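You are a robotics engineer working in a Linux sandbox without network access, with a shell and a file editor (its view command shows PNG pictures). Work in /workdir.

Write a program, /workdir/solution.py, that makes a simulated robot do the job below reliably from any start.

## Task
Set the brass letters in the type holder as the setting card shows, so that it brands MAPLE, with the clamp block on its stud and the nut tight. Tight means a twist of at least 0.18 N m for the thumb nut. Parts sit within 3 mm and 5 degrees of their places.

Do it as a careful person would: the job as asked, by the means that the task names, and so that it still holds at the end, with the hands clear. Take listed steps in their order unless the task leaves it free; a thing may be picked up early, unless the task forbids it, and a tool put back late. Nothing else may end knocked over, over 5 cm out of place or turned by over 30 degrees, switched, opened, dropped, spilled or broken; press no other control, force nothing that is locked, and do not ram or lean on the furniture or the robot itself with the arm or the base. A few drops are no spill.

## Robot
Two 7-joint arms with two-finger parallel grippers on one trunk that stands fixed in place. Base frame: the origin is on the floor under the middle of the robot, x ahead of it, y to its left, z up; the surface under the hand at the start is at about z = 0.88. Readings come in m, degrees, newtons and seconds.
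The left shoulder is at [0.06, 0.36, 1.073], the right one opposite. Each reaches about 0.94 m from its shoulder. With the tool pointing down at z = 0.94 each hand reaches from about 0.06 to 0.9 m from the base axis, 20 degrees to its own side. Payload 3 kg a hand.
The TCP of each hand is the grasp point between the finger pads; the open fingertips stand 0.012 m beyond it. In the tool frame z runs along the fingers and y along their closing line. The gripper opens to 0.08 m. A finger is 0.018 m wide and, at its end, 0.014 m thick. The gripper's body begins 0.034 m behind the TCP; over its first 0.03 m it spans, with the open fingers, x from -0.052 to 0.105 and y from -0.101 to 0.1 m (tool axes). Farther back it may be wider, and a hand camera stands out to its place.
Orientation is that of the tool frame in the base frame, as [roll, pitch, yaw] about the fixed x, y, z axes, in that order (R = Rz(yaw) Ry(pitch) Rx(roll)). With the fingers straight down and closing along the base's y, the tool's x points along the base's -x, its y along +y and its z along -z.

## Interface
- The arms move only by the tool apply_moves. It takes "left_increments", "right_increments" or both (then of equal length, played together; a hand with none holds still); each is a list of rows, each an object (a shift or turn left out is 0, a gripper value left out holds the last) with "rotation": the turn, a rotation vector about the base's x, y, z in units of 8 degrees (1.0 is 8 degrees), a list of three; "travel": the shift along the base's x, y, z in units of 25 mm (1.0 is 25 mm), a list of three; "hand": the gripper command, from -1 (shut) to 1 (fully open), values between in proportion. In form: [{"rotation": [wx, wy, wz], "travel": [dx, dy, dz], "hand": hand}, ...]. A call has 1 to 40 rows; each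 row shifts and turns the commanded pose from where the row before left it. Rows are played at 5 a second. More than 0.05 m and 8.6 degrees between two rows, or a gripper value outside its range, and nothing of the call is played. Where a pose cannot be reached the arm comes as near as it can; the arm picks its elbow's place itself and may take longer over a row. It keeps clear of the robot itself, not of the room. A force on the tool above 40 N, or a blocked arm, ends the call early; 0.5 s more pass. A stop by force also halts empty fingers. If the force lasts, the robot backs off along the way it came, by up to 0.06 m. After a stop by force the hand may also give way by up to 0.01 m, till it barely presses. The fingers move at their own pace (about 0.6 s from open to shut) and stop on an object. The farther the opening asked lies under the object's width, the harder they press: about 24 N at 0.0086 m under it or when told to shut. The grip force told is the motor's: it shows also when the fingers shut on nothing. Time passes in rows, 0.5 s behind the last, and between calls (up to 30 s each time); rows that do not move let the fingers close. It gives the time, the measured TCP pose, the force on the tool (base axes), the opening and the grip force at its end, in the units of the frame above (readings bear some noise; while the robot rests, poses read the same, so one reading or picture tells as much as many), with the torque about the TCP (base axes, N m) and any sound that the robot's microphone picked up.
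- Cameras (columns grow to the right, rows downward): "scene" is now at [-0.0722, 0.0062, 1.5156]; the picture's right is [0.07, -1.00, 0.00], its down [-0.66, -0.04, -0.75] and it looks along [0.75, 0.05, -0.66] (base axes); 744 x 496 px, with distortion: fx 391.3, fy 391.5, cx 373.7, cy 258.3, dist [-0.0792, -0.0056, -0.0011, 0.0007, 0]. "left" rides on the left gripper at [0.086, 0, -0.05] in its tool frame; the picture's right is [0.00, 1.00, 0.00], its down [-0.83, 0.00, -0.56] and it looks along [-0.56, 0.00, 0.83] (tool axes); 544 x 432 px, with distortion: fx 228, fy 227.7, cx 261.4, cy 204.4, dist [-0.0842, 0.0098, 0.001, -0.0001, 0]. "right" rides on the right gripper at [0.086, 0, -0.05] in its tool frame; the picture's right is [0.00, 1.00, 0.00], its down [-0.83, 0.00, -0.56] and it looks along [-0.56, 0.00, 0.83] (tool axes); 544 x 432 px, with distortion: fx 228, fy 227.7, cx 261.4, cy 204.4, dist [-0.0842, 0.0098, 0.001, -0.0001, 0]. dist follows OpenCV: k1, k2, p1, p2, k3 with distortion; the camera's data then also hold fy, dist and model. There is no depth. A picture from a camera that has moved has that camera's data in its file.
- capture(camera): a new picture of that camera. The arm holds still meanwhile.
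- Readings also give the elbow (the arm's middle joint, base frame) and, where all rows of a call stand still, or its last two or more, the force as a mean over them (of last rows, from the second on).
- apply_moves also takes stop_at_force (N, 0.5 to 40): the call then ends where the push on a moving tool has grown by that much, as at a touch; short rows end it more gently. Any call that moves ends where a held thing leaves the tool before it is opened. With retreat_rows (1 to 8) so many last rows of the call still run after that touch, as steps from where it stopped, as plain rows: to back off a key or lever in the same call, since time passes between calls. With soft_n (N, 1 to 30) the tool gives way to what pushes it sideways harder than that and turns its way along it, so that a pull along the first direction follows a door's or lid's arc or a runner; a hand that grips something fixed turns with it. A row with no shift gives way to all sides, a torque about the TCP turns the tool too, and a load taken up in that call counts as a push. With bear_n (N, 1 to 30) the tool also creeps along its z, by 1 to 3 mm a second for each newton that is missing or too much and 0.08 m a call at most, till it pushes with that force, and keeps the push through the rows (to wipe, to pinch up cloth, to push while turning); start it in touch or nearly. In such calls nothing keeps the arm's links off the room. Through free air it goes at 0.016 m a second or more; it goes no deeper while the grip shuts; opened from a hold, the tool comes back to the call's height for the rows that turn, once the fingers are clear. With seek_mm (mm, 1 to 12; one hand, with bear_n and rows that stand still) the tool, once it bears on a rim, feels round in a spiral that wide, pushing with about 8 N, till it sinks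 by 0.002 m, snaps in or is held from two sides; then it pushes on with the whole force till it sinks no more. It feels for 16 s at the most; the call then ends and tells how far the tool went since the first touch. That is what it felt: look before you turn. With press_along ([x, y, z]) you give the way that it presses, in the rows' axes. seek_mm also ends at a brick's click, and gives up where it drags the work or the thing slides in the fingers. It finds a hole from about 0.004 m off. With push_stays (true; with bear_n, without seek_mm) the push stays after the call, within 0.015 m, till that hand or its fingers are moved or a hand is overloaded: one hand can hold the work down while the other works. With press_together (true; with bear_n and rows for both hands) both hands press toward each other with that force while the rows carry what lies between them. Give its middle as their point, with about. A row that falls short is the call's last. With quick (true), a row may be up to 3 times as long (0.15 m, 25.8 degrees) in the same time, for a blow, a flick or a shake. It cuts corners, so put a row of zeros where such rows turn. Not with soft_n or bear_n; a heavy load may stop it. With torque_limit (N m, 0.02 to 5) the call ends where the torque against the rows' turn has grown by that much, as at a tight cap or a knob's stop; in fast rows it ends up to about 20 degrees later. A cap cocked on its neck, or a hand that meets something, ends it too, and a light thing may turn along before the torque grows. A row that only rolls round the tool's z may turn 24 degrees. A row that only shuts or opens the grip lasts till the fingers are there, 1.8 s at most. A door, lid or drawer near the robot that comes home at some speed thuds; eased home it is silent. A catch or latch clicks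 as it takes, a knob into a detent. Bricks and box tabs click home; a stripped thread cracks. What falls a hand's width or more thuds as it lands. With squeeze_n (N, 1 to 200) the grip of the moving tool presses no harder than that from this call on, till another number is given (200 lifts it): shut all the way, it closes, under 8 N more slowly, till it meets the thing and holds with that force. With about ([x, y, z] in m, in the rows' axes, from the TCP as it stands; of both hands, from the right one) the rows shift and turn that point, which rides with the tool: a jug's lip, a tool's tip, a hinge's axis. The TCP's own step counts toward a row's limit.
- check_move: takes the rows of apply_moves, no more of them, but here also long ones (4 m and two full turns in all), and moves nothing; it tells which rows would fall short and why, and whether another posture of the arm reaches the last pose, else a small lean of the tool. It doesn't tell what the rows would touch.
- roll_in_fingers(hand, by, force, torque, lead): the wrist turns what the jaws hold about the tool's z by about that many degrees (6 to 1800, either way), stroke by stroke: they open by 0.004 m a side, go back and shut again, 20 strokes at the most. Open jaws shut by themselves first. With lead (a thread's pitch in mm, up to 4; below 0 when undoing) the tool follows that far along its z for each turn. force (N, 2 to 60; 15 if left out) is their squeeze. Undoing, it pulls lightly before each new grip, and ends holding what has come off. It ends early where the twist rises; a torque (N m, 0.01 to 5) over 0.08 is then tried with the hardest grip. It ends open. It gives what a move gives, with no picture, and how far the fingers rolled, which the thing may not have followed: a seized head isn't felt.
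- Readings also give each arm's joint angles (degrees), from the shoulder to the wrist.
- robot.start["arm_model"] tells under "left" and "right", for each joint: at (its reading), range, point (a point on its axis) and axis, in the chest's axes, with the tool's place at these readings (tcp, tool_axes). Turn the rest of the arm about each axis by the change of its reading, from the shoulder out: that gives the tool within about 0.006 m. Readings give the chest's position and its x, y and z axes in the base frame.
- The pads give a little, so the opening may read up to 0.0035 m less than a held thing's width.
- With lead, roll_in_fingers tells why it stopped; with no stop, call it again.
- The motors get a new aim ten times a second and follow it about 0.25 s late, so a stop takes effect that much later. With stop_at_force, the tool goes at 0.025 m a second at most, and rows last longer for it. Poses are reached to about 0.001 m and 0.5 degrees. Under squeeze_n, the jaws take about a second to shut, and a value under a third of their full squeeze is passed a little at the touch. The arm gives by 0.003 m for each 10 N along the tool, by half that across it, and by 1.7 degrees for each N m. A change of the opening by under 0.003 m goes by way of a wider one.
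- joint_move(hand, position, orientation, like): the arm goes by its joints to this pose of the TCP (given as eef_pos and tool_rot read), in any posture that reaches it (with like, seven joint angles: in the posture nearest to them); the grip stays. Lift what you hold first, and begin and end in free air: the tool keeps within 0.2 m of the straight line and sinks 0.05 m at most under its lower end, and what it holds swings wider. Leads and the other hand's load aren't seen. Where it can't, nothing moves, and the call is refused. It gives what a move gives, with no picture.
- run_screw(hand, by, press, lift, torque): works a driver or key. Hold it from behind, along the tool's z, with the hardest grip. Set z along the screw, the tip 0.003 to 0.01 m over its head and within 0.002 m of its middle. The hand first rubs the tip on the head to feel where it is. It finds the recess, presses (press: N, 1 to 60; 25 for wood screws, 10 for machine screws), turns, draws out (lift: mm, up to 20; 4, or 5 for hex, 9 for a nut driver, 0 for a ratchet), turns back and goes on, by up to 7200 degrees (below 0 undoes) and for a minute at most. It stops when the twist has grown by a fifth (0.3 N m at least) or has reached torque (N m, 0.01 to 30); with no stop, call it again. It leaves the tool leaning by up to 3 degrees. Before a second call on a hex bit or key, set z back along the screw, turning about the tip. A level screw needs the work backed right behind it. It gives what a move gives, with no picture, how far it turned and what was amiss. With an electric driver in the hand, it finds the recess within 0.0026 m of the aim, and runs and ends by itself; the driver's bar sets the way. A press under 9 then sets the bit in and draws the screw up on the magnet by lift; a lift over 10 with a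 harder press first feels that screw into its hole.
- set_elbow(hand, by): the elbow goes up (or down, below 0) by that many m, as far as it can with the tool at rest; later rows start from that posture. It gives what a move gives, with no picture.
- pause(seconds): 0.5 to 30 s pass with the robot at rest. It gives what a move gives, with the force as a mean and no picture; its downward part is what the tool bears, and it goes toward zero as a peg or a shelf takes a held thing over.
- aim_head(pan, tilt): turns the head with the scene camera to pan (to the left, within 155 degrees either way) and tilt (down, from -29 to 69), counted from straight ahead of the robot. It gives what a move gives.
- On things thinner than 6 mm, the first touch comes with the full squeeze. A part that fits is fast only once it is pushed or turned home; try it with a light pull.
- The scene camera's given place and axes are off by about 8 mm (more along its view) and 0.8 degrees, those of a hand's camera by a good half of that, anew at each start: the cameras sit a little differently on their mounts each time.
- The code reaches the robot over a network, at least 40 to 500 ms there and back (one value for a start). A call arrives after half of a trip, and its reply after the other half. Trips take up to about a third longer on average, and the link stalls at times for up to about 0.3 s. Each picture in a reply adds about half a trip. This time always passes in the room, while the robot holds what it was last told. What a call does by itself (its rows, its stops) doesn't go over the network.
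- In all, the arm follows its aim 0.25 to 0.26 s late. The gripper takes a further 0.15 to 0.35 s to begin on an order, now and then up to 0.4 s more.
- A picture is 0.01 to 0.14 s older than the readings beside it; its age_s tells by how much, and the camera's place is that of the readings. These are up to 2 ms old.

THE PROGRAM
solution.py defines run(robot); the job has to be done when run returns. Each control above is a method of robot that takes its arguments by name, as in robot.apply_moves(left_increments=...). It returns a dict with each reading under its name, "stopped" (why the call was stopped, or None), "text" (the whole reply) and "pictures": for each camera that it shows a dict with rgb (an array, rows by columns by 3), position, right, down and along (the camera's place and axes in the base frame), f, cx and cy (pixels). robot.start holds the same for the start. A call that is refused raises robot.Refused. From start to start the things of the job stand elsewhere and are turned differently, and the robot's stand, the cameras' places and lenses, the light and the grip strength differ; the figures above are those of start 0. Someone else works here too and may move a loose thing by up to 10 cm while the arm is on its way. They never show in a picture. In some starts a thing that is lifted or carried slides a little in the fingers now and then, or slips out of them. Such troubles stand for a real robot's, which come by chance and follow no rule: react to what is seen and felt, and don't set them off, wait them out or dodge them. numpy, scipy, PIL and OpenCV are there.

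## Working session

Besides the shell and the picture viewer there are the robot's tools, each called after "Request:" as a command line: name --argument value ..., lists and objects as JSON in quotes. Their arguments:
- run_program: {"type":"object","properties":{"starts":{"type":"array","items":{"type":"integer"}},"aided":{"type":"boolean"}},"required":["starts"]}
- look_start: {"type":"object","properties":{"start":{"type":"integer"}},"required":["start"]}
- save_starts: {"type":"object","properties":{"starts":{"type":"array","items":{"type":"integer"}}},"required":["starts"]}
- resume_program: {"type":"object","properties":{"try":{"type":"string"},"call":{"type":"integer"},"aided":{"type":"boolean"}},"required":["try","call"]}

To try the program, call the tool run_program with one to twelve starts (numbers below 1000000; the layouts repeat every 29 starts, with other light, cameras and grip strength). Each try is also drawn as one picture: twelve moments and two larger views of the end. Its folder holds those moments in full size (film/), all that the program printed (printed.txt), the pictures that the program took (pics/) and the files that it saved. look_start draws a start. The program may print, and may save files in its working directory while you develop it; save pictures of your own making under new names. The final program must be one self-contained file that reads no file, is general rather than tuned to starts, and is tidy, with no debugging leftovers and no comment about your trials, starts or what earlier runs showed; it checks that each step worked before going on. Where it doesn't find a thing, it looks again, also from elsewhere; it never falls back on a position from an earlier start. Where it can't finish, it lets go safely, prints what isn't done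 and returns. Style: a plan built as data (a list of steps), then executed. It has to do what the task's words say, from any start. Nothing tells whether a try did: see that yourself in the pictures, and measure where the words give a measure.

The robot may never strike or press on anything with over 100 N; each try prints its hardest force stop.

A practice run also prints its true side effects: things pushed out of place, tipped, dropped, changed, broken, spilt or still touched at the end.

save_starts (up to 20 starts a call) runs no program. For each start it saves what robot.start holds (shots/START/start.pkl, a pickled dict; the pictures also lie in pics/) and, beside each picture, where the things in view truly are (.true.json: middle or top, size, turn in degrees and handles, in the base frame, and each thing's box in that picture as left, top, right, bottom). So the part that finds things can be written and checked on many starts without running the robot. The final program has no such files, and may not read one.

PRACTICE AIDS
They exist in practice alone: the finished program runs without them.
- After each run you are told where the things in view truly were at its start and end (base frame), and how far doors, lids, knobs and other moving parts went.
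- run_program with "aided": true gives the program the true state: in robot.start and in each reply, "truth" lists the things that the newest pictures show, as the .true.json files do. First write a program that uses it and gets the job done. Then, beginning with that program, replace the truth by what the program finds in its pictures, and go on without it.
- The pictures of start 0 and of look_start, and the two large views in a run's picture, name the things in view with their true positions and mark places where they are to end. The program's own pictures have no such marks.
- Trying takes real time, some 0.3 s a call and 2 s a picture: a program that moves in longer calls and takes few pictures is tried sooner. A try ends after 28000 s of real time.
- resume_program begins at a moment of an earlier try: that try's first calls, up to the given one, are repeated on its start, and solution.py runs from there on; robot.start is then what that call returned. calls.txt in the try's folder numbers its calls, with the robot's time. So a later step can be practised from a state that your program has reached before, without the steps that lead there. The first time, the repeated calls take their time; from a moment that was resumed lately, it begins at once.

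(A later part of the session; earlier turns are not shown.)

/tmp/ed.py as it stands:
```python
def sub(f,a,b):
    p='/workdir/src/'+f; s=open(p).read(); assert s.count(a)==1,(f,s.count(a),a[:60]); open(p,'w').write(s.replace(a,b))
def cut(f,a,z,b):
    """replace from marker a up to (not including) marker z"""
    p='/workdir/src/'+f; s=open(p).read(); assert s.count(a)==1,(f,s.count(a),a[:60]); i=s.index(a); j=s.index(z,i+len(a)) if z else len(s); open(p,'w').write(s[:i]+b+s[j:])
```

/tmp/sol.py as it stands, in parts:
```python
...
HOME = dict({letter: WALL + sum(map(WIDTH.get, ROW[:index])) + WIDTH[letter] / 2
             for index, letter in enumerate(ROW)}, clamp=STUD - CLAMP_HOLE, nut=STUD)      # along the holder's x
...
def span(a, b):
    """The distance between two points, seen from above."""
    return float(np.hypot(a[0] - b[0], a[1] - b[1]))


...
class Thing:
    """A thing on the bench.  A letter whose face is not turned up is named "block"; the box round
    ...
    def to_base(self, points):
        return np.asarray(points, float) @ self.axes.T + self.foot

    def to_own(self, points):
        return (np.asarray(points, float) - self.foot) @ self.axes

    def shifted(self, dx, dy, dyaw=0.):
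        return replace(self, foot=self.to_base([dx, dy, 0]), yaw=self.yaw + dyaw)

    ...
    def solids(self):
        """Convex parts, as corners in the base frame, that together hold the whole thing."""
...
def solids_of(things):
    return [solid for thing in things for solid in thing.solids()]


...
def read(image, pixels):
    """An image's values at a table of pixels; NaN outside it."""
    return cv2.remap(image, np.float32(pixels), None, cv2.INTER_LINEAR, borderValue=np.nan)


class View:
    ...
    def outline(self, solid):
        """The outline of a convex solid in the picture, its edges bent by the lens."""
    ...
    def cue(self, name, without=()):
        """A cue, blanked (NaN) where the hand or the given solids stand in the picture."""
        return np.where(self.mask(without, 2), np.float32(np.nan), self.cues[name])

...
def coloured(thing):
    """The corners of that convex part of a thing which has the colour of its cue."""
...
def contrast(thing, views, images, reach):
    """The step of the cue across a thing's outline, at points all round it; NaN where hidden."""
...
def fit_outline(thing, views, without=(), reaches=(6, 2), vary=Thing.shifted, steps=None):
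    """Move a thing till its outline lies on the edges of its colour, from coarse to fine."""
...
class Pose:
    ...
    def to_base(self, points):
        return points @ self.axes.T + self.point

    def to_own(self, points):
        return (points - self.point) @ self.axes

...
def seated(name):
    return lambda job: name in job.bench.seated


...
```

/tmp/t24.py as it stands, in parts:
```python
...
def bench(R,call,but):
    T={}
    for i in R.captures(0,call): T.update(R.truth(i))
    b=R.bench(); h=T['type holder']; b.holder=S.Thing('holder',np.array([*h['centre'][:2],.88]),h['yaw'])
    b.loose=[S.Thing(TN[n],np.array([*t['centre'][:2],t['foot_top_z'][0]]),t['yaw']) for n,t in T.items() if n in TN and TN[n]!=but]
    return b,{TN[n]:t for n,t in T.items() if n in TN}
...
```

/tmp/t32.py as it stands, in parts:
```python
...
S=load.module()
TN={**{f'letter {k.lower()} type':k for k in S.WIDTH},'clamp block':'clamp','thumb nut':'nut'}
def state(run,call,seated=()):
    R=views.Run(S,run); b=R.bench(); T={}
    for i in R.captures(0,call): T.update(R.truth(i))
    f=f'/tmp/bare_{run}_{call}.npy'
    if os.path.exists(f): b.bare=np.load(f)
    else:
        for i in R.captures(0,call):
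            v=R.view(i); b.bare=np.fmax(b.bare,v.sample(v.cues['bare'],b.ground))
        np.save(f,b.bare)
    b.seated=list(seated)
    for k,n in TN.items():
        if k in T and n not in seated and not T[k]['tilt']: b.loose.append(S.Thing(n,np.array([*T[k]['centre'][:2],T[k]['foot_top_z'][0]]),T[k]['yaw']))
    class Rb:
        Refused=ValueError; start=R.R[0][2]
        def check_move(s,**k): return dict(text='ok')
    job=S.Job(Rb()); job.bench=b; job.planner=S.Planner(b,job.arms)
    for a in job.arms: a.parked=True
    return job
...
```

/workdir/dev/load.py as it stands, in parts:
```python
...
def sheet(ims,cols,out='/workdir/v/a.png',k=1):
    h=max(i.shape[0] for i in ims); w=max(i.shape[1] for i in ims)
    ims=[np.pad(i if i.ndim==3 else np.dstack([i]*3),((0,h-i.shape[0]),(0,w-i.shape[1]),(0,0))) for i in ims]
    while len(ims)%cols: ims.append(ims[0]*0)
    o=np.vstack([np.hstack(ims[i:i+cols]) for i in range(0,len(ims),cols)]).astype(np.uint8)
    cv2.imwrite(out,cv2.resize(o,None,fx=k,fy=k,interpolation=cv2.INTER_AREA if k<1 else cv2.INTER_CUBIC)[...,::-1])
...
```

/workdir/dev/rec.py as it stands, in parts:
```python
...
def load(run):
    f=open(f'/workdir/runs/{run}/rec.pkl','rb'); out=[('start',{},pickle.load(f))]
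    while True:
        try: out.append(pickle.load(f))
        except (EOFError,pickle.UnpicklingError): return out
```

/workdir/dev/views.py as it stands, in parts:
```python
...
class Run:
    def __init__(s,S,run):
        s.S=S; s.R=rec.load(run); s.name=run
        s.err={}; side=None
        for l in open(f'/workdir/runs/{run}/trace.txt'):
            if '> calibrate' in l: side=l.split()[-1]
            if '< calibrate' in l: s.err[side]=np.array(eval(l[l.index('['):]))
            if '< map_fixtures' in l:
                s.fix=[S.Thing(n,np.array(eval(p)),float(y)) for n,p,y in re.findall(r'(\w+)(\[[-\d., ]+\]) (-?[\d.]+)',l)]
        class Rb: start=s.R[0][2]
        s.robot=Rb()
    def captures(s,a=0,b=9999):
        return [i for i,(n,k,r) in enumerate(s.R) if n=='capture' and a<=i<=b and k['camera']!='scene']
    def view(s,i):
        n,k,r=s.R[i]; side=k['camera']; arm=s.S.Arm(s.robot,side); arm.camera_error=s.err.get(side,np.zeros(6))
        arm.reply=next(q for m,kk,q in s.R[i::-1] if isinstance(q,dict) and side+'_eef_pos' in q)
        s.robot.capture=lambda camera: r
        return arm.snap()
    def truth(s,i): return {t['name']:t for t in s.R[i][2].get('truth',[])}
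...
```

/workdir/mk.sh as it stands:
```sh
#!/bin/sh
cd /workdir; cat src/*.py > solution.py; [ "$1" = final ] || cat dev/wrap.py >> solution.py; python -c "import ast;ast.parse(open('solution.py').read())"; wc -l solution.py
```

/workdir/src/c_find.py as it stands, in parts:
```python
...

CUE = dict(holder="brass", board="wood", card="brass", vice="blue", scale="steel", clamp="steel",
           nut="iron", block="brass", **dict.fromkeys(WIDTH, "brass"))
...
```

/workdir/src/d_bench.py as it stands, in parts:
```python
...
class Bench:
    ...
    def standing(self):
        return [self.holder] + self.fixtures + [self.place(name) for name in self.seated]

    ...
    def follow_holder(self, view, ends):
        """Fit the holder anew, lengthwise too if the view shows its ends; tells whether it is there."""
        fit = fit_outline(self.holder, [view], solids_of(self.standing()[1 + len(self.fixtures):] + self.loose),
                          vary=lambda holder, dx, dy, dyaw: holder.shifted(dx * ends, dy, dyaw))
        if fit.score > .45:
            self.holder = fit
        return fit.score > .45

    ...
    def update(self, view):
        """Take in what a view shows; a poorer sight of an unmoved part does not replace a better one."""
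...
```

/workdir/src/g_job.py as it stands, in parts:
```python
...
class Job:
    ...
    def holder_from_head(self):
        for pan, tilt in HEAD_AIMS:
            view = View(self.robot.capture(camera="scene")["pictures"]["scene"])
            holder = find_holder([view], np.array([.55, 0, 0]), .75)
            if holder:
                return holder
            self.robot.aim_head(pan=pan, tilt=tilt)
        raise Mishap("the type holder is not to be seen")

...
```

View /workdir/v/a.png

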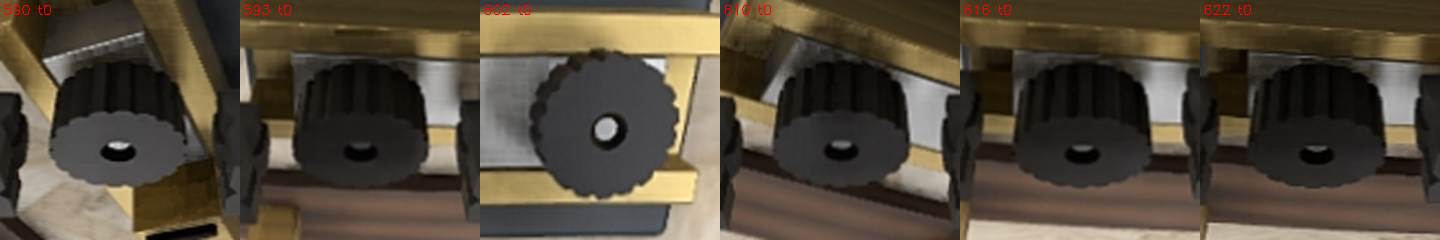

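```bash
cd /workdir; python - <<'E'
import sys; sys.path.insert(0,'/tmp')
from ed import *
cut('d_bench.py','        fit = fit_outline(self.holder, [view], solids_of(self.standing()','        if fit.score > .45:','''        parts = solids_of([*map(self.place, self.seated), *self.loose])
        fit = max((fit_outline(self.holder.shifted(start, 0), [view], parts,
                               vary=lambda holder, dx, dy, dyaw: holder.shifted(dx * ends, dy, dyaw))
                   for start in ((0, -.012, .012, -.024, .024) if ends else (0,))), key=lambda t: t.score)
''')
E
cat > /tmp/t34.py <<'E'
import sys,re; sys.path.insert(0,'/tmp')
from t32 import *
for run in sys.argv[1:]:
    R=views.Run(S,run); L=open(f'runs/{run}/trace.txt').read().split('\n'); out=[]
    calls=[int(l.split()[0]) for l in L if '< look_at_holder' in l]
    for c in calls[::max(1,len(calls)//7)]+calls[-1:]:
        T={}
        for i in R.captures(0,c): T.update(R.truth(i))
        h=T['type holder']; H=S.Thing('holder',np.array([*h['centre'][:2],.88]),h['yaw']); v=R.view(c); o=[]
        for off in (0,.009,-.016,.022):
            b=R.bench(); b.holder=H.shifted(off,.002*(off!=0),1*(off!=0))
            for k,n in TN.items():
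                if k in T:
                    t=S.Thing(n,np.array([*T[k]['centre'][:2],T[k]['foot_top_z'][0]]),T[k]['yaw'])
                    if n in S.HOME and S.span(t.foot,H.to_base([S.HOME[n],0,0]))<.004: b.seated.append(n)
                    else: b.loose.append(t)
            ok=b.follow_holder(v,True); o.append(f'{H.to_own(b.holder.foot)[0]*1000:.1f}' if ok else 'X')
        out.append(f'{len(b.seated)}:'+'/'.join(o))
    print(run,*out,flush=True)
E
(python /tmp/t34.py 021_start4 021_start15 > /tmp/o1 2>&1 & python /tmp/t34.py 021_start2 021_start18 015_start16 > /tmp/o2 2>&1; wait; cat /tmp/o1 /tmp/o2)
```

```text
021_start4 0:0.9/0.9/0.9/0.9 0:0.7/0.7/0.7/0.7 1:0.4/0.6/0.2/0.6 2:-0.0/0.1/-0.5/0.1 3:-0.3/-0.2/-0.8/-0.2 4:-0.5/0.0/-0.9/0.1 5:0.2/0.6/0.1/0.6 6:0.1/-0.0/-3.7/0.2 7:-0.2/-1.8/-0.3/0.5 7:-0.2/-1.8/-0.3/0.5
021_start15 1:-0.4/0.2/-0.5/0.2 2:-0.0/0.7/-0.1/0.7 3:-0.3/0.2/-0.4/0.2 4:-0.2/0.2/-0.6/0.2 5:-0.2/0.2/-0.2/0.2 6:-3.5/-0.2/-3.5/0.3 6:-3.5/-0.2/-3.5/0.3
021_start2 1:-0.1/-0.1/-0.3/-0.1 2:-0.2/0.0/-0.3/0.1 3:0.0/0.0/-0.1/0.0 4:-0.6/-0.4/-0.3/-0.2 5:-0.4/-0.1/-0.7/-0.1 6:-0.2/-0.2/-3.8/0.2 6:-0.2/-0.2/-3.8/0.2
021_start18 1:0.2/0.6/-0.1/0.5 2:0.2/0.6/0.0/0.5 2:-0.0/0.6/0.0/0.6 3:-0.2/0.6/-0.1/0.6 4:-0.5/0.4/-0.3/0.4 5:-0.1/0.4/-0.2/0.3 5:-0.2/0.4/-0.7/0.4 6:-3.5/0.0/-0.3/0.6 6:-3.5/0.0/-0.3/0.6
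015_start16 1:-0.6/0.3/-0.3/0.2 2:-0.1/-0.1/-0.6/-0.0 3:0.0/0.4/-0.2/0.3 4:-0.1/0.3/-0.5/0.2 5:-0.2/0.1/-0.5/0.1 6:-0.4/-0.1/-0.4/-0.1 7:0.6/0.8/0.5/0.9 7:-0.6/-0.1/-1.0/-0.2 7:-0.6/-0.1/-1.0/-0.2
```

```bash
cd /workdir; cat > /tmp/t35.py <<'E'
import sys,re; sys.path.insert(0,'/tmp')
from t32 import *
ims=[]
for run,k in (('021_start4',-1),('021_start15',-1),('021_start18',-1),('021_start2',-1)):
    R=views.Run(S,run); L=open(f'runs/{run}/trace.txt').read().split('\n')
    c=[int(l.split()[0]) for l in L if '< look_at_holder' in l][k]; T={}
    for i in R.captures(0,c): T.update(R.truth(i))
    h=T['type holder']; H=S.Thing('holder',np.array([*h['centre'][:2],.88]),h['yaw']); v=R.view(c)
    b=R.bench(); b.holder=H; b.seated=list(S.ROW)+['clamp']+['nut']*(run=='021_start4')
    parts=S.solids_of(map(b.place,b.seated)); im=[v.cue('brass',parts)]
    print(run,' '.join(f'{np.nansum(S.contrast(H.shifted(d/1000,0),[v],im,2))/120:.2f}' for d in range(-10,11)))
    o=v.rgb.copy(); o[np.isnan(im[0])]//=2; cv2.polylines(o,[np.int32(v.outline(H.to_base(S.coloured(H))))],True,(255,0,0),1); ims.append(o[:230,60:480])
load.sheet(ims,2,k=1.7)
E
python /tmp/t35.py
```

```text
021_start4 1.05 1.06 1.07 1.07 1.10 1.14 1.09 1.08 1.09 1.13 1.16 1.12 1.07 1.03 1.04 1.04 1.02 1.00 1.00 1.00 0.99
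021_start15 0.37 0.37 0.38 0.39 0.39 0.42 0.50 0.51 0.47 0.52 0.53 0.50 0.46 0.45 0.45 0.45 0.46 0.46 0.46 0.46 0.45
021_start18 0.53 0.54 0.55 0.57 0.58 0.61 0.70 0.70 0.66 0.72 0.75 0.71 0.67 0.64 0.63 0.63 0.62 0.62 0.61 0.61 0.61
021_start2 0.85 0.86 0.87 0.89 0.89 0.95 1.03 1.00 0.98 1.04 1.07 1.02 0.97 0.96 0.95 0.95 0.94 0.93 0.93 0.93 0.93
```

View /workdir/v/a.png

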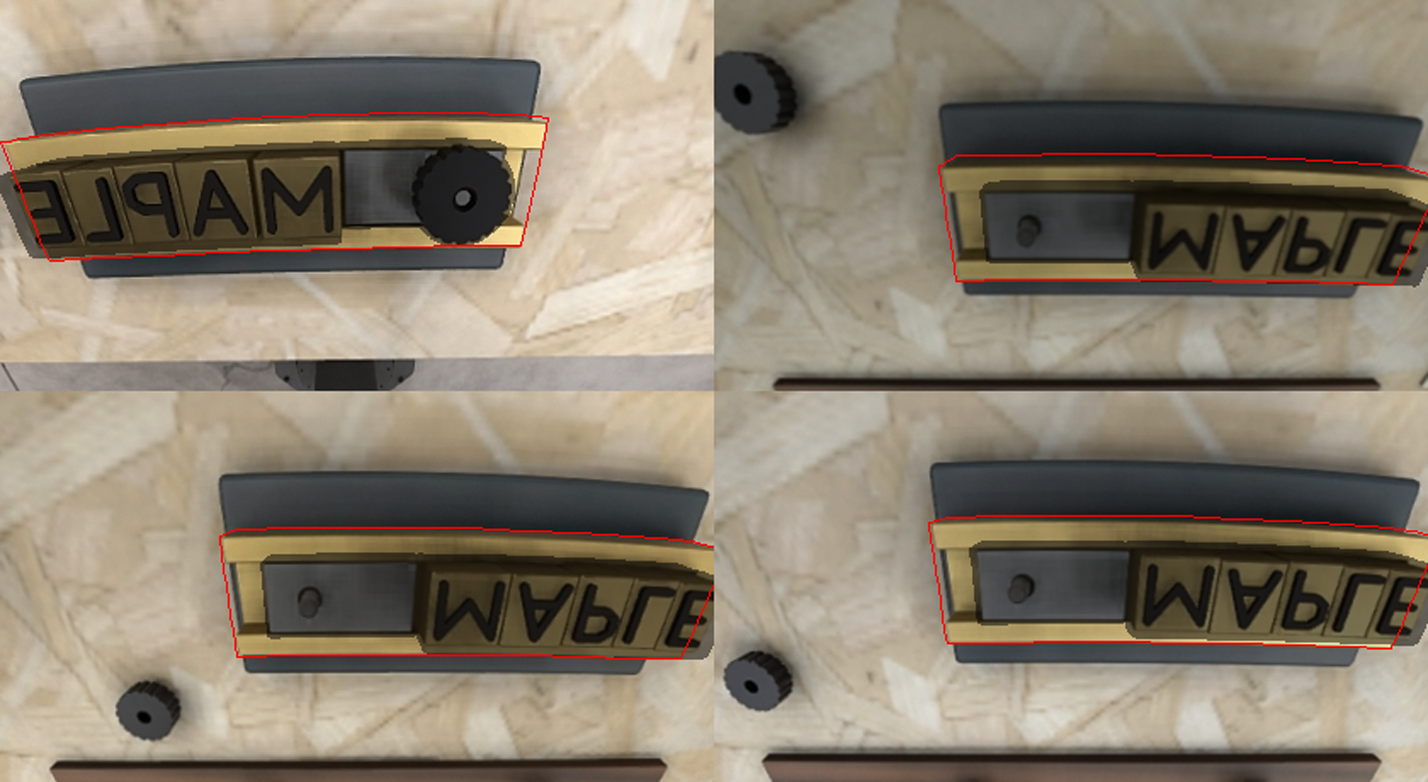

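```bash
cd /workdir; python - <<'E'
import sys; sys.path.insert(0,'/tmp')
from ed import *
cut('d_bench.py','        parts = solids_of([*map(self.place, self.seated), *self.loose])','        if fit.score > .45:','''        fit, parts = self.holder, solids_of([*map(self.place, self.seated), *self.loose])
        if ends:
            bases = [fit_outline(replace(fit, name="base").shifted(x, 0), [view], parts + fit.solids()[1:])
                     for x in (0, -.015, .015)]
            fit = replace(max(bases, key=lambda t: t.score), name="holder")
        fit = fit_outline(fit, [view], parts, vary=lambda t, dy, dyaw: t.shifted(0, dy, dyaw), steps=(.0006, .4))
''')
sub('c_find.py','CUE = dict(holder="brass", board','CUE = dict(holder="brass", base="iron", board')
E
(python /tmp/t34.py 021_start4 021_start15 015_start0 > /tmp/o1 2>&1 & python /tmp/t34.py 021_start2 021_start18 015_start16 015_start6 > /tmp/o2 2>&1; wait; cat /tmp/o1 /tmp/o2)
```

```text
021_start4 0:0.4/0.5/0.4/0.6 0:0.3/0.4/0.4/0.5 1:0.5/0.6/0.4/0.6 2:-0.0/0.0/-0.2/-0.0 3:-0.3/-0.2/-0.3/-0.2 4:-0.3/-0.1/-0.3/-0.2 5:0.5/0.6/0.4/0.6 6:-0.3/-0.2/-0.2/-0.1 7:-0.0/0.0/-0.1/0.3 7:-0.0/0.0/-0.1/0.3
021_start15 1:-0.0/0.2/0.2/0.2 2:0.6/0.7/0.7/0.7 3:0.1/0.2/0.3/0.2 4:0.2/0.2/0.3/0.2 5:0.0/0.0/-0.0/0.0 6:-0.5/-0.5/-1.3/-0.2 6:-0.5/-0.5/-1.3/-0.2
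015_start0 0:-0.3/-0.3/-0.4/-0.3 1:-0.1/16.4/-0.2/0.0 1:-0.4/-0.4/-0.4/-0.3 1:-0.3/-0.2/-0.5/-0.3 1:-0.2/-0.1/-0.2/-0.1 1:-0.3/-0.3/-0.5/-0.3 1:-0.1/-0.1/-0.2/0.0 1:-0.4/-0.3/-0.4/-0.1 1:-0.4/-0.3/-0.4/-0.1
021_start2 1:0.4/0.4/0.3/0.3 2:0.1/0.2/0.1/0.2 3:0.3/0.4/0.3/0.4 4:0.1/0.2/0.1/0.2 5:-0.2/-0.1/-0.2/-0.2 6:-0.4/-0.5/-0.3/-0.3 6:-0.4/-0.5/-0.3/-0.3
021_start18 1:0.1/7.5/0.0/0.2 2:0.2/0.3/0.2/0.2 2:0.3/0.4/0.3/0.4 3:0.2/0.2/-0.0/0.3 4:0.0/0.2/-0.0/0.2 5:-0.1/0.0/-0.1/0.1 5:-0.1/0.0/-0.2/0.1 6:-0.5/-0.6/-0.5/-0.5 6:-0.5/-0.6/-0.5/-0.5
015_start16 1:-0.0/0.1/-0.2/0.0 2:-0.2/-0.1/-0.3/-0.2 3:-0.4/-0.3/-0.5/-0.2 4:0.3/0.5/-0.4/0.5 5:-0.2/0.0/-0.3/0.0 6:-0.5/-0.5/-0.6/-0.5 7:0.2/0.5/0.2/0.6 7:0.4/0.7/0.2/0.6 7:0.4/0.7/0.2/0.6
015_start6 1:0.2/0.3/0.1/0.2 2:-1.1/-0.5/-0.9/-1.0 2:-0.3/-0.5/-1.2/0.3 3:-0.6/-0.7/-0.8/-0.7 4:-0.4/-0.4/-0.4/-0.4 4:-0.7/-0.7/-0.8/-0.7 5:-0.6/-0.5/-1.0/-0.6 6:-1.1/-1.1/-0.9/0.3 6:0.1/0.2/-1.3/0.4 6:0.1/0.2/-1.3/0.4
```

```bash
cd /workdir; python - <<'E'
import sys; sys.path.insert(0,'/tmp')
from ed import *
cut('d_bench.py','        fit, parts = self.holder, solids_of([*map(self.place','        if fit.score > .45:','''        fit = self.holder
        if ends:
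            bases = [fit_outline(replace(fit, name="base").shifted(x, 0), [view]) for x in (0, -.012, .012)]
            fit = replace(max(bases, key=lambda t: t.score), name="holder")
        fit = fit_outline(fit, [view], solids_of([*map(self.place, self.seated), *self.loose]), (2,) if ends else (6, 2),
                          lambda holder, dx, dy, dyaw: holder.shifted(dx * ends, dy, dyaw))
''')
E
(python /tmp/t34.py 021_start4 021_start15 015_start0 > /tmp/o1 2>&1 & python /tmp/t34.py 021_start2 021_start18 015_start16 015_start6 > /tmp/o2 2>&1; wait; cat /tmp/o1 /tmp/o2)
```

```text
021_start4 0:0.8/0.8/0.9/0.9 0:0.7/0.7/0.7/0.7 1:0.4/0.6/0.2/0.6 2:-0.0/0.1/-0.5/0.1 3:-0.3/-0.1/-0.8/-0.2 4:-0.5/0.1/-1.0/0.1 5:0.3/0.6/0.1/0.6 6:-0.0/-0.0/-0.0/0.1 7:-0.2/-1.8/-0.3/0.5 7:-0.2/-1.8/-0.3/0.5
021_start15 1:-0.5/0.2/-0.4/0.2 2:0.1/0.7/-0.0/0.7 3:-0.3/0.2/-0.4/0.2 4:-0.2/0.2/-0.6/0.2 5:-0.1/0.2/-0.1/0.2 6:-0.4/-0.2/-0.6/0.3 6:-0.4/-0.2/-0.6/0.3
015_start0 0:0.0/0.0/-0.0/-0.0 1:-0.6/0.1/-0.3/0.1 1:-0.2/-0.0/-0.2/-0.1 1:-0.2/-0.0/-0.3/-0.0 1:0.0/0.2/-0.0/0.3 1:-0.2/-0.1/-0.4/-0.1 1:0.2/0.6/0.1/0.6 1:0.0/0.2/-0.1/0.3 1:0.0/0.2/-0.1/0.3
021_start2 1:-0.2/-0.1/-0.3/-0.1 2:-1.0/0.0/-0.2/0.1 3:0.0/0.0/-0.1/0.0 4:-0.6/-0.2/-0.4/-0.2 5:-0.7/-0.1/-0.9/-0.1 6:-0.2/-0.1/-0.3/0.1 6:-0.2/-0.1/-0.3/0.1
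021_start18 1:0.1/0.5/-0.1/0.6 2:0.1/0.5/-0.0/4.3 2:0.0/0.6/-0.0/0.6 3:-0.1/0.5/-0.1/0.6 4:-0.4/0.4/-0.3/0.4 5:-0.0/0.3/-0.2/0.3 5:-0.1/0.4/-0.7/8.2 6:-0.2/0.0/-0.2/0.5 6:-0.2/0.0/-0.2/0.5
015_start16 1:-0.6/0.2/-0.5/0.2 2:-0.0/-0.0/-0.5/-0.0 3:0.0/0.4/-0.0/0.3 4:-0.1/0.3/-0.7/0.3 5:-0.2/0.1/-0.5/0.1 6:-0.4/-0.1/-0.4/-0.0 7:0.6/0.8/0.4/0.8 7:-0.6/-0.1/-0.3/-0.2 7:-0.6/-0.1/-0.3/-0.2
015_start6 1:-0.7/0.1/-0.2/0.1 2:-0.3/-0.2/-1.3/-0.2 2:-1.2/0.4/-1.3/0.4 3:-0.9/-0.7/-1.0/-0.7 4:-1.1/-0.5/-0.7/-0.5 4:-0.7/-0.4/-0.7/-0.4 5:-1.3/-0.2/-1.2/-0.2 6:-0.7/-0.4/-0.8/-1.0 6:-0.5/0.5/-1.5/0.4 6:-0.5/0.5/-1.5/0.4
```

```bash
cd /workdir; python - <<'E'
import sys; sys.path.insert(0,'/tmp')
from ed import *
cut('d_bench.py','        fit = self.holder\n        if ends:','        if fit.score > .45:','''        fit = self.holder
        if ends:
            bases = [fit_outline(replace(fit, name="base").shifted(x, 0), [view]) for x in (0, -.01, .01, -.02, .02)]
            fit = replace(max(bases, key=lambda t: t.score), name="holder")
        fit = fit_outline(fit, [view], solids_of([*map(self.place, self.seated), *self.loose]),
                          vary=lambda holder, dy, dyaw: holder.shifted(0, dy, dyaw), steps=(.0006, .4))
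''')
E
(python /tmp/t34.py 021_start4 021_start15 015_start0 015_start10 > /tmp/o1 2>&1 & python /tmp/t34.py 021_start2 021_start18 015_start16 015_start6 015_start14 > /tmp/o2 2>&1; wait; cat /tmp/o1 /tmp/o2)
```

```text
021_start4 0:0.4/0.4/0.5/0.4 0:0.4/0.4/0.4/0.4 1:0.5/0.5/0.5/0.5 2:-0.1/-0.1/-0.1/-0.1 3:-0.3/-0.3/-0.3/-0.3 4:-0.3/-0.3/-0.3/-0.3 5:0.5/0.5/0.4/0.5 6:-0.2/-0.2/-0.2/-0.2 7:-0.1/-0.1/-0.1/-0.1 7:-0.1/-0.1/-0.1/-0.1
021_start15 1:0.2/0.2/0.2/0.2 2:0.7/0.7/0.6/0.6 3:0.1/0.1/0.1/0.2 4:0.2/0.1/0.2/0.2 5:0.1/0.1/0.1/0.1 6:-0.3/-0.3/-0.3/-0.3 6:-0.3/-0.3/-0.3/-0.3
015_start0 0:-0.4/-0.3/-0.3/-0.3 1:-0.1/-0.1/-0.2/-0.1 1:-0.3/-0.3/-0.3/-0.3 1:-0.3/-0.3/-0.3/-0.3 1:-0.2/-0.1/-0.1/-0.1 1:-0.4/-0.4/-0.3/-0.3 1:-0.2/-0.1/-0.2/-0.1 1:-0.3/-0.3/-0.3/-0.3 1:-0.3/-0.3/-0.3/-0.3
015_start10 1:-0.4/-0.4/-0.4/-0.4 2:-0.6/-0.6/-0.6/-0.6 2:-0.8/-0.7/-0.7/-0.8 3:-0.5/-0.6/-0.6/-0.5 3:-0.6/-0.7/-0.7/-0.7 3:-0.6/-0.6/-0.6/-0.6 4:-0.7/-0.8/-0.9/-0.8 5:-0.9/-0.9/-0.9/-0.9 5:-0.7/-0.7/-0.7/-0.7 5:-0.3/-0.3/-0.3/-0.3 6:-0.7/-0.7/-0.7/-0.8 6:-0.7/-0.7/-0.7/-0.8
021_start2 1:0.3/0.3/0.3/0.3 2:0.2/0.2/0.2/0.2 3:0.3/0.3/0.3/0.2 4:0.2/0.2/0.2/0.2 5:-0.2/-0.2/-0.3/-0.2 6:-0.3/-0.3/-0.3/-0.3 6:-0.3/-0.3/-0.3/-0.3
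021_start18 1:0.1/0.2/0.2/0.2 2:0.2/0.2/0.2/0.2 2:0.3/0.3/0.3/0.3 3:0.1/0.2/0.1/0.2 4:-0.0/-0.0/-0.0/0.0 5:-0.1/-0.0/-0.1/-0.1 5:0.0/0.1/0.0/0.0 6:-0.4/-0.4/-0.4/-0.4 6:-0.4/-0.4/-0.4/-0.4
015_start16 1:-0.1/-0.0/-0.1/-0.1 2:-0.3/-0.3/-0.3/-0.3 3:-0.3/-0.3/-0.3/-0.3 4:0.3/0.3/0.3/0.3 5:-0.2/-0.2/-0.3/-0.3 6:-0.5/-0.5/-0.5/-0.5 7:0.2/0.3/0.2/0.3 7:0.4/0.4/0.4/0.5 7:0.4/0.4/0.4/0.5
015_start6 1:0.2/0.2/0.2/0.1 2:-1.2/-1.3/-1.3/-1.2 2:-1.2/-1.2/-1.2/-1.2 3:-0.8/-0.7/-0.7/-0.7 4:-0.5/-0.4/-0.4/-0.4 4:-0.7/-0.7/-0.7/-0.7 5:-0.7/-0.8/-0.7/-0.8 6:-0.9/-0.9/-0.9/-0.9 6:0.2/0.2/0.2/0.2 6:0.2/0.2/0.2/0.2
015_start14 1:0.1/0.1/0.1/0.1 1:0.1/0.1/0.1/0.1 1:0.1/0.1/0.1/0.1 2:0.1/0.1/0.1/0.1 3:-0.5/-0.5/-0.5/-0.5 3:-0.4/-0.4/-0.4/-0.3 4:0.2/0.2/0.2/0.2 5:-0.5/-0.5/-0.5/-0.5 5:-0.4/-0.3/-0.3/-0.3 6:-0.3/-0.3/-0.2/-0.3 6:-0.3/-0.3/-0.2/-0.3
```

```bash
cd /workdir; ./mk.sh; python -m pyflakes solution.py 2>/dev/null | head
```

```text
1967 solution.py
```

Request:
run_program --starts '[8,9,11,17,33,47]' --aided true

```text
start 8: the program ran to its end; ended at 1190 s after 485 calls; force stops 0; side effects: none; picture: runs/022_start8/film.png
truly, at the start (base frame, m): letter e type middle [0.765, 0.129, 0.901], turned -109.0 degrees; letter l type middle [0.814, -0.115, 0.893], turned -118.0 degrees; letter p type middle [0.725, 0.069, 0.893], turned -102.0 degrees; letter a type middle [0.787, -0.022, 0.901], turned -157.0 degrees; letter m type middle [0.719, -0.012, 0.893], turned -110.0 degrees; clamp block middle [0.705, -0.111, 0.886], turned -156.0 degrees; thumb nut middle [0.628, -0.129, 0.887], turned -6.0 degrees; vice jaw middle [0.59, -0.3, 0.95], slid to 0.0 (shut 0.0, open 0.08); vice screw bar middle [0.515, -0.3, 0.926], turned to 0.0 degrees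 (shut 0.0, open 200.0); setting card middle [0.663, 0.236, 0.922], turned -93.0 degrees; type holder middle [0.655, 0.02, 0.903], turned -90.0 degrees; letter s type middle [0.773, -0.072, 0.901], turned -89.0 degrees; pasteboard care card middle [0.855, -0.3, 0.88], turned -86.0 degrees; letter h type middle [0.776, 0.072, 0.901], turned -93.0 degrees; type board middle [0.774, -0.024, 0.884], turned -91.0 degrees; bench scale tare button middle [0.884, -0.155, 0.899], slid to -0.0 (shut 0.0, open 0.002)
truly, at the end (base frame, m): letter e type middle [0.656, 0.1, 0.915], turned -90.0 degrees; letter l type middle [0.657, 0.084, 0.915], turned -90.0 degrees; letter p type middle [0.657, 0.068, 0.915], turned -90.0 degrees; letter a type middle [0.657, 0.05, 0.915], turned -90.0 degrees; letter m type middle [0.675, 0.015, 0.927], turned -79.0 degrees; clamp block middle [0.657, -0.008, 0.908], turned -89.0 degrees; thumb nut middle [0.657, -0.018, 0.921], turned -37.0 degrees; vice screw bar middle [0.515, -0.3, 0.926], turned to 0.0 degrees (shut 0.0, open 200.0)
truly, parts that move: vice jaw slides from 0 (shut) to 80 (open) mm: 0 at the start, 0 to 0 on the way, 0 at the end; vice screw bar turns from 0 (shut) to 200 (open) degrees: 0 at the start, 0 to 0 on the way, 0 at the end; bench scale tare button slides from 0 (shut) to 2 (open) mm: -0 at the start, -0 to -0 on the way, -0 at the end; wax drawer slides from 0 (shut) to 330 (open) mm: 0 at the start, 0 to 0 on the way, 0 at the end; abrasives drawer slides from 0 (shut) to 330 (open) mm: 0 at the start, 0 to 0 on the way, 0 at the end
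Hitch: the turning stopped: the grip shut on nothing.
Done.
nut yaw ['2!61', '1!70', '11!59', '17!55', '21!53']
last seen E[1,-1,0] L[1,0,0] P[1,0,0] A[0,0,0] M[14,18,12] clamp[0,0,0] nut[0,0,0]
calls 485 clock 1190 cpu 136

start 9: the program ran to its end; ended at 1346 s after 581 calls; force stops 0; side effects: none; picture: runs/022_start9/film.png
truly, at the start (base frame, m): letter e type middle [0.662, 0.214, 0.893], turned -146.0 degrees; letter l type middle [0.666, 0.051, 0.887], turned -168.0 degrees; letter p type middle [0.664, 0.14, 0.893], turned 32.0 degrees; letter a type middle [0.642, -0.017, 0.901], turned -96.0 degrees; letter m type middle [0.565, 0.141, 0.893], turned -155.0 degrees; clamp block middle [0.471, -0.175, 0.886], turned -108.0 degrees; thumb nut middle [0.544, -0.153, 0.887], turned 90.0 degrees; setting card middle [0.507, 0.261, 0.922], turned -107.0 degrees; vice jaw middle [0.44, -0.3, 0.95], slid to 0.0 (shut 0.0, open 0.08); letter h type middle [0.62, 0.081, 0.901], turned -92.0 degrees; vice screw bar middle [0.365, -0.3, 0.926], turned to 0.0 degrees (shut 0.0, open 200.0); letter s type middle [0.62, -0.063, 0.901], turned -88.0 degrees; type holder middle [0.505, 0.02, 0.903], turned -90.0 degrees; bare ash butter board middle [0.765, 0.245, 0.886], turned 0.0 degrees; type board middle [0.62, -0.015, 0.884], turned -90.0 degrees; bench scale tare button middle [0.734, -0.155, 0.899], slid to -0.0 (shut 0.0, open 0.002)
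truly, at the end (base frame, m): letter e type middle [0.505, 0.085, 0.915], turned -91.0 degrees; letter l type middle [0.505, 0.07, 0.915], turned -91.0 degrees; letter p type middle [0.504, 0.054, 0.915], turned -91.0 degrees; letter a type middle [0.504, 0.035, 0.915], turned -91.0 degrees; letter m type middle [0.504, 0.014, 0.915], turned -91.0 degrees; clamp block middle [0.504, -0.024, 0.908], turned -91.0 degrees; thumb nut middle [0.504, -0.033, 0.921], turned 62.0 degrees; vice screw bar middle [0.365, -0.3, 0.926], turned to -0.0 degrees (shut 0.0, open 200.0); vice jaw middle [0.44, -0.3, 0.95], slid to 0.0 (shut 0.0, open 0.08)
truly, parts that move: vice jaw slides from 0 (shut) to 80 (open) mm: 0 at the start, 0 to 0 on the way, 0 at the end; vice screw bar turns from 0 (shut) to 200 (open) degrees: 0 at the start, 0 to 0 on the way, -0 at the end; bench scale tare button slides from 0 (shut) to 2 (open) mm: -0 at the start, -0 to -0 on the way, -0 at the end; wax drawer slides from 0 (shut) to 330 (open) mm: 0 at the start, 0 to 0 on the way, 0 at the end; abrasives drawer slides from 0 (shut) to 330 (open) mm: 0 at the start, 0 to 0 on the way, 0 at the end
Hitch: the M has left the fingers.
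Hitch: the fingers did not get hold of the stray.
Done.
nut yaw ['352!163', '0!158', '29!154', '2!154', '60!153']
last seen E[0,0,0] L[0,0,0] P[0,-1,0] A[1,0,0] M[0,0,0] clamp[1,1,0] nut[0,1,0]
calls 581 clock 1346 cpu 200

start 11: the program ran to its end; ended at 1169 s after 536 calls; force stops 0; side effects: none; picture: runs/022_start11/film.png
truly, at the start (base frame, m): letter e type middle [0.674, -0.023, 0.893], turned -139.0 degrees; letter l type middle [0.772, -0.011, 0.887], turned 12.0 degrees; letter p type middle [0.631, -0.155, 0.893], turned -52.0 degrees; letter a type middle [0.573, -0.159, 0.893], turned 76.0 degrees; letter m type middle [0.766, 0.023, 0.893], turned -159.0 degrees; clamp block middle [0.6, -0.103, 0.886], turned -36.0 degrees; thumb nut middle [0.664, -0.1, 0.887], turned -166.0 degrees; vice jaw middle [0.54, -0.3, 0.95], slid to 0.0 (shut 0.0, open 0.08); vice screw bar middle [0.465, -0.3, 0.926], turned to 0.0 degrees (shut 0.0, open 200.0); setting card middle [0.626, 0.221, 0.922], turned -97.0 degrees; type holder middle [0.605, 0.02, 0.903], turned -90.0 degrees; pasteboard care card middle [0.805, -0.3, 0.88], turned -86.0 degrees; letter h type middle [0.72, 0.081, 0.901], turned -92.0 degrees; letter s type middle [0.72, -0.063, 0.901], turned -88.0 degrees; bench scale tare button middle [0.834, -0.155, 0.899], slid to -0.0 (shut 0.0, open 0.002); type board middle [0.72, -0.015, 0.884], turned -90.0 degrees
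truly, at the end (base frame, m): letter e type middle [0.605, 0.086, 0.915], turned -90.0 degrees; letter l type middle [0.605, 0.071, 0.915], turned -90.0 degrees; letter p type middle [0.605, 0.055, 0.915], turned -90.0 degrees; letter a type middle [0.605, 0.036, 0.915], turned -91.0 degrees; letter m type middle [0.605, 0.015, 0.915], turned -91.0 degrees; clamp block middle [0.604, -0.022, 0.908], turned -90.0 degrees; thumb nut middle [0.604, -0.032, 0.921], turned 162.0 degrees; vice screw bar middle [0.465, -0.3, 0.926], turned to 0.0 degrees (shut 0.0, open 200.0); vice jaw middle [0.54, -0.3, 0.95], slid to 0.0 (shut 0.0, open 0.08)
truly, parts that move: vice jaw slides from 0 (shut) to 80 (open) mm: 0 at the start, 0 to 0 on the way, 0 at the end; vice screw bar turns from 0 (shut) to 200 (open) degrees: 0 at the start, 0 to 0 on the way, 0 at the end; bench scale tare button slides from 0 (shut) to 2 (open) mm: -0 at the start, -0 to -0 on the way, -0 at the end; abrasives drawer slides from 0 (shut) to 330 (open) mm: 0 at the start, 0 to 0 on the way, 0 at the end; wax drawer slides from 0 (shut) to 330 (open) mm: 0 at the start, 0 to 0 on the way, 0 at the end; ink pad lid turns from 0 (shut) to 180 (open) degrees: 180 at the start, 180 to 180 on the way, 180 at the end; dial turns from 0 (shut) to 355 (open) degrees: 0 at the start, 0 to 0 on the way, 0 at the end
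Hitch: the right arm stopped: a pose was out of reach.
Hitch: the M does not sit right.
Done.
nut yaw ['360!263', '0!257', '1!254', '1!252', '1!252']
last seen E[1,0,0] L[0,0,0] P[0,0,0] A[0,0,0] M[0,0,0] clamp[0,-1,0] nut[1,-1,0]
calls 536 clock 1169 cpu 149

start 17: the program ran to its end; ended at 1093 s after 518 calls; force stops 0; side effects: none; picture: runs/022_start17/film.png
truly, at the start (base frame, m): letter e type middle [0.768, -0.109, 0.893], turned -83.0 degrees; letter l type middle [0.768, 0.028, 0.887], turned 137.0 degrees; letter p type middle [0.762, -0.176, 0.893], turned -173.0 degrees; letter a type middle [0.575, 0.036, 0.893], turned 128.0 degrees; letter m type middle [0.657, -0.194, 0.893], turned 179.0 degrees; clamp block middle [0.599, -0.206, 0.886], turned -5.0 degrees; thumb nut middle [0.594, -0.254, 0.887], turned 104.0 degrees; vice jaw middle [0.54, -0.4, 0.95], slid to 0.0 (shut 0.0, open 0.08); vice screw bar middle [0.465, -0.4, 0.926], turned to 0.0 degrees (shut 0.0, open 200.0); setting card middle [0.645, 0.148, 0.922], turned -97.0 degrees; letter h type middle [0.72, -0.019, 0.901], turned -92.0 degrees; bare ash butter board middle [0.865, 0.145, 0.886], turned 0.0 degrees; type holder middle [0.605, -0.08, 0.903], turned -90.0 degrees; type board middle [0.72, -0.115, 0.884], turned -90.0 degrees; letter s type middle [0.72, -0.163, 0.901], turned -88.0 degrees; finished stirring paddle middle [0.93, 0.029, 0.886], turned 0.0 degrees
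truly, at the end (base frame, m): letter e type middle [0.606, -0.015, 0.915], turned -91.0 degrees; letter l type middle [0.605, -0.031, 0.915], turned -91.0 degrees; letter p type middle [0.605, -0.047, 0.915], turned -91.0 degrees; letter a type middle [0.604, -0.065, 0.915], turned -91.0 degrees; letter m type middle [0.603, -0.087, 0.915], turned -91.0 degrees; clamp block middle [0.602, -0.123, 0.908], turned -91.0 degrees; thumb nut middle [0.603, -0.133, 0.921], turned 132.0 degrees; vice screw bar middle [0.465, -0.4, 0.926], turned to 0.0 degrees (shut 0.0, open 200.0); vice jaw middle [0.54, -0.4, 0.95], slid to 0.0 (shut 0.0, open 0.08)
truly, parts that move: vice jaw slides from 0 (shut) to 80 (open) mm: 0 at the start, 0 to 0 on the way, 0 at the end; vice screw bar turns from 0 (shut) to 200 (open) degrees: 0 at the start, 0 to 0 on the way, 0 at the end; bench scale tare button slides from 0 (shut) to 2 (open) mm: -0 at the start, -0 to -0 on the way, -0 at the end; wax drawer slides from 0 (shut) to 330 (open) mm: 0 at the start, 0 to 0 on the way, 0 at the end; abrasives drawer slides from 0 (shut) to 330 (open) mm: 0 at the start, 0 to 0 on the way, 0 at the end
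Hitch: the E has left the fingers.
Hitch: the E has left the fingers.
Hitch: the L is not where it was.
held 314 L [-0.3  0.7  2.9] tilt 4
Done.
nut yaw ['374!225', '22!225', '120224', '120224', '120223']
last seen E[0,1,0] L[1,0,0] P[1,0,0] A[1,0,0] M[1,-1,0] clamp[0,-1,0] nut[1,0,0]
calls 518 clock 1093 cpu 173

start 33: the program ran to its end; ended at 745 s after 423 calls; force stops 0; side effects: none; picture: runs/022_start33/film.png
truly, at the start (base frame, m): letter e type middle [0.825, -0.031, 0.891], turned -93.0 degrees; letter l type middle [0.811, 0.209, 0.893], turned 95.0 degrees; letter p type middle [0.82, 0.13, 0.893], turned 62.0 degrees; letter a type middle [0.613, -0.108, 0.893], turned 129.0 degrees; letter m type middle [0.711, -0.044, 0.891], turned 178.0 degrees; clamp block middle [0.673, -0.164, 0.886], turned 178.0 degrees; thumb nut middle [0.717, 0.018, 0.887], turned 1.0 degrees; vice jaw middle [0.59, -0.3, 0.95], slid to 0.0 (shut 0.0, open 0.08); setting card middle [0.674, 0.245, 0.922], turned -88.0 degrees; vice screw bar middle [0.515, -0.3, 0.926], turned to 0.0 degrees (shut 0.0, open 200.0); letter h type middle [0.77, 0.081, 0.901], turned -92.0 degrees; type holder middle [0.655, 0.02, 0.903], turned -90.0 degrees; letter s type middle [0.77, -0.063, 0.901], turned -88.0 degrees; pasteboard care card middle [0.855, -0.3, 0.88], turned -86.0 degrees; type board middle [0.77, -0.015, 0.884], turned -90.0 degrees; bench scale tare button middle [0.884, -0.155, 0.899], slid to -0.0 (shut 0.0, open 0.002)
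truly, at the end (base frame, m): letter e type middle [0.825, -0.031, 0.891], turned -93.0 degrees; letter l type middle [0.811, 0.209, 0.893], turned 95.0 degrees; letter p type middle [0.82, 0.13, 0.893], turned 62.0 degrees; letter a type middle [0.613, -0.108, 0.893], turned 129.0 degrees; letter m type middle [0.77, -0.135, 0.901], turned 159.0 degrees; clamp block middle [0.673, -0.164, 0.886], turned 178.0 degrees; thumb nut middle [0.717, 0.018, 0.887], turned 1.0 degrees; vice screw bar middle [0.515, -0.3, 0.926], turned to 0.0 degrees (shut 0.0, open 200.0)
truly, parts that move: vice jaw slides from 0 (shut) to 80 (open) mm: 0 at the start, 0 to 0 on the way, 0 at the end; vice screw bar turns from 0 (shut) to 200 (open) degrees: 0 at the start, 0 to 0 on the way, 0 at the end; bench scale tare button slides from 0 (shut) to 2 (open) mm: -0 at the start, -0 to -0 on the way, -0 at the end; wax drawer slides from 0 (shut) to 330 (open) mm: 0 at the start, 0 to 0 on the way, 0 at the end
Hitch: the right arm stopped: stopped in row 2 (right hand): the arm was blocked (forearm on something outside); the commanded pose is now the measured one.
Hitch: the right arm stopped: stopped in row 3 (right hand): the arm was blocked; the commanded pose is now the measured one.
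Hitch: the fingers did not get hold of the stray.
Hitch: the fingers did not get hold of the stray.
Hitch: the fingers did not get hold of the stray.
Hitch: the fingers did not get hold of the stray.
Hitch: the fingers did not get hold of the stray.
Hitch: the fingers did not get hold of the stray.
Not done: set the letter E; check the letter E; set the letter L; check the letter L; set the letter P; check the letter P; set the letter A; check the letter A; set the letter M; check the letter M; put the clamp block on its stud; check the clamp block; start the nut on the stud; tighten the nut.
nut yaw []
last seen E[116,170,-22] L[-140,156,-22] P[-77,165,-22] A[142,-42,-22] M[148,115,-14] clamp[140,18,-22] nut[-51,62,-34]
calls 423 clock 745 cpu 209

start 47: the program ran to its end; ended at 1054 s after 531 calls; force stops 0; side effects: none; picture: runs/022_start47/film.png
truly, at the start (base frame, m): letter e type middle [0.574, 0.259, 0.893], turned 109.0 degrees; letter l type middle [0.488, 0.457, 0.893], turned -39.0 degrees; letter p type middle [0.469, 0.619, 0.893], turned -115.0 degrees; letter a type middle [0.398, 0.531, 0.893], turned -134.0 degrees; letter m type middle [0.636, 0.313, 0.893], turned 146.0 degrees; clamp block middle [0.55, 0.311, 0.886], turned 157.0 degrees; thumb nut middle [0.577, 0.352, 0.887], turned 44.0 degrees; type holder middle [0.449, 0.407, 0.903], turned -45.0 degrees; letter h type middle [0.487, 0.531, 0.901], turned -47.0 degrees; vice screw bar middle [0.576, 0.081, 0.926], turned to 0.0 degrees (shut 0.0, open 200.0); setting card middle [0.314, 0.638, 0.922], turned -48.0 degrees; vice jaw middle [0.629, 0.134, 0.95], slid to 0.0 (shut 0.0, open 0.08); type board middle [0.555, 0.463, 0.884], turned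 -45.0 degrees; letter s type middle [0.589, 0.429, 0.901], turned -43.0 degrees; bare ash butter board middle [0.474, 0.75, 0.886], turned 45.0 degrees; finished stirring paddle middle [0.602, 0.714, 0.886], turned 45.0 degrees
truly, at the end (base frame, m): letter e type middle [0.403, 0.454, 0.915], turned -46.0 degrees; letter l type middle [0.413, 0.442, 0.915], turned -46.0 degrees; letter p type middle [0.424, 0.431, 0.915], turned -46.0 degrees; letter a type middle [0.437, 0.418, 0.915], turned -46.0 degrees; letter m type middle [0.453, 0.402, 0.915], turned -45.0 degrees; clamp block middle [0.478, 0.376, 0.908], turned -46.0 degrees; thumb nut middle [0.485, 0.369, 0.921], turned 26.0 degrees; setting card middle [0.314, 0.638, 0.922], turned -48.0 degrees; letter h type middle [0.487, 0.531, 0.901], turned -47.0 degrees; type holder middle [0.447, 0.408, 0.903], turned -46.0 degrees; bare ash butter board middle [0.474, 0.75, 0.886], turned 45.0 degrees; type board middle [0.555, 0.463, 0.884], turned -45.0 degrees; letter s type middle [0.589, 0.429, 0.901], turned -43.0 degrees; finished stirring paddle middle [0.602, 0.714, 0.886], turned 45.0 degrees
truly, parts that move: vice screw bar turns from 0 (shut) to 200 (open) degrees: 0 at the start, 0 to 0 on the way, 0 at the end; vice jaw slides from 0 (shut) to 80 (open) mm: 0 at the start, 0 to 0 on the way, 0 at the end; bench scale tare button slides from 0 (shut) to 2 (open) mm: -0 at the start, -0 to -0 on the way, -0 at the end; abrasives drawer slides from 0 (shut) to 330 (open) mm: 0 at the start, 0 to 0 on the way, 0 at the end; wax drawer slides from 0 (shut) to 330 (open) mm: 0 at the start, 0 to 0 on the way, 0 at the end
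Hitch: the E does not sit right.
Hitch: the A is not where it was.
Hitch: the A does not sit right.
held 416 clamp [-0.8  0.1  1.3] tilt 4
Hitch: the nut has left the fingers.
Done.
nut yaw ['374!76', '2!74', '12073', '12072', '12072']
last seen E[1,0,0] L[1,-1,0] P[0,-1,0] A[0,0,0] M[1,0,0] clamp[1,0,0] nut[1,0,0]
calls 531 clock 1054 cpu 161
```

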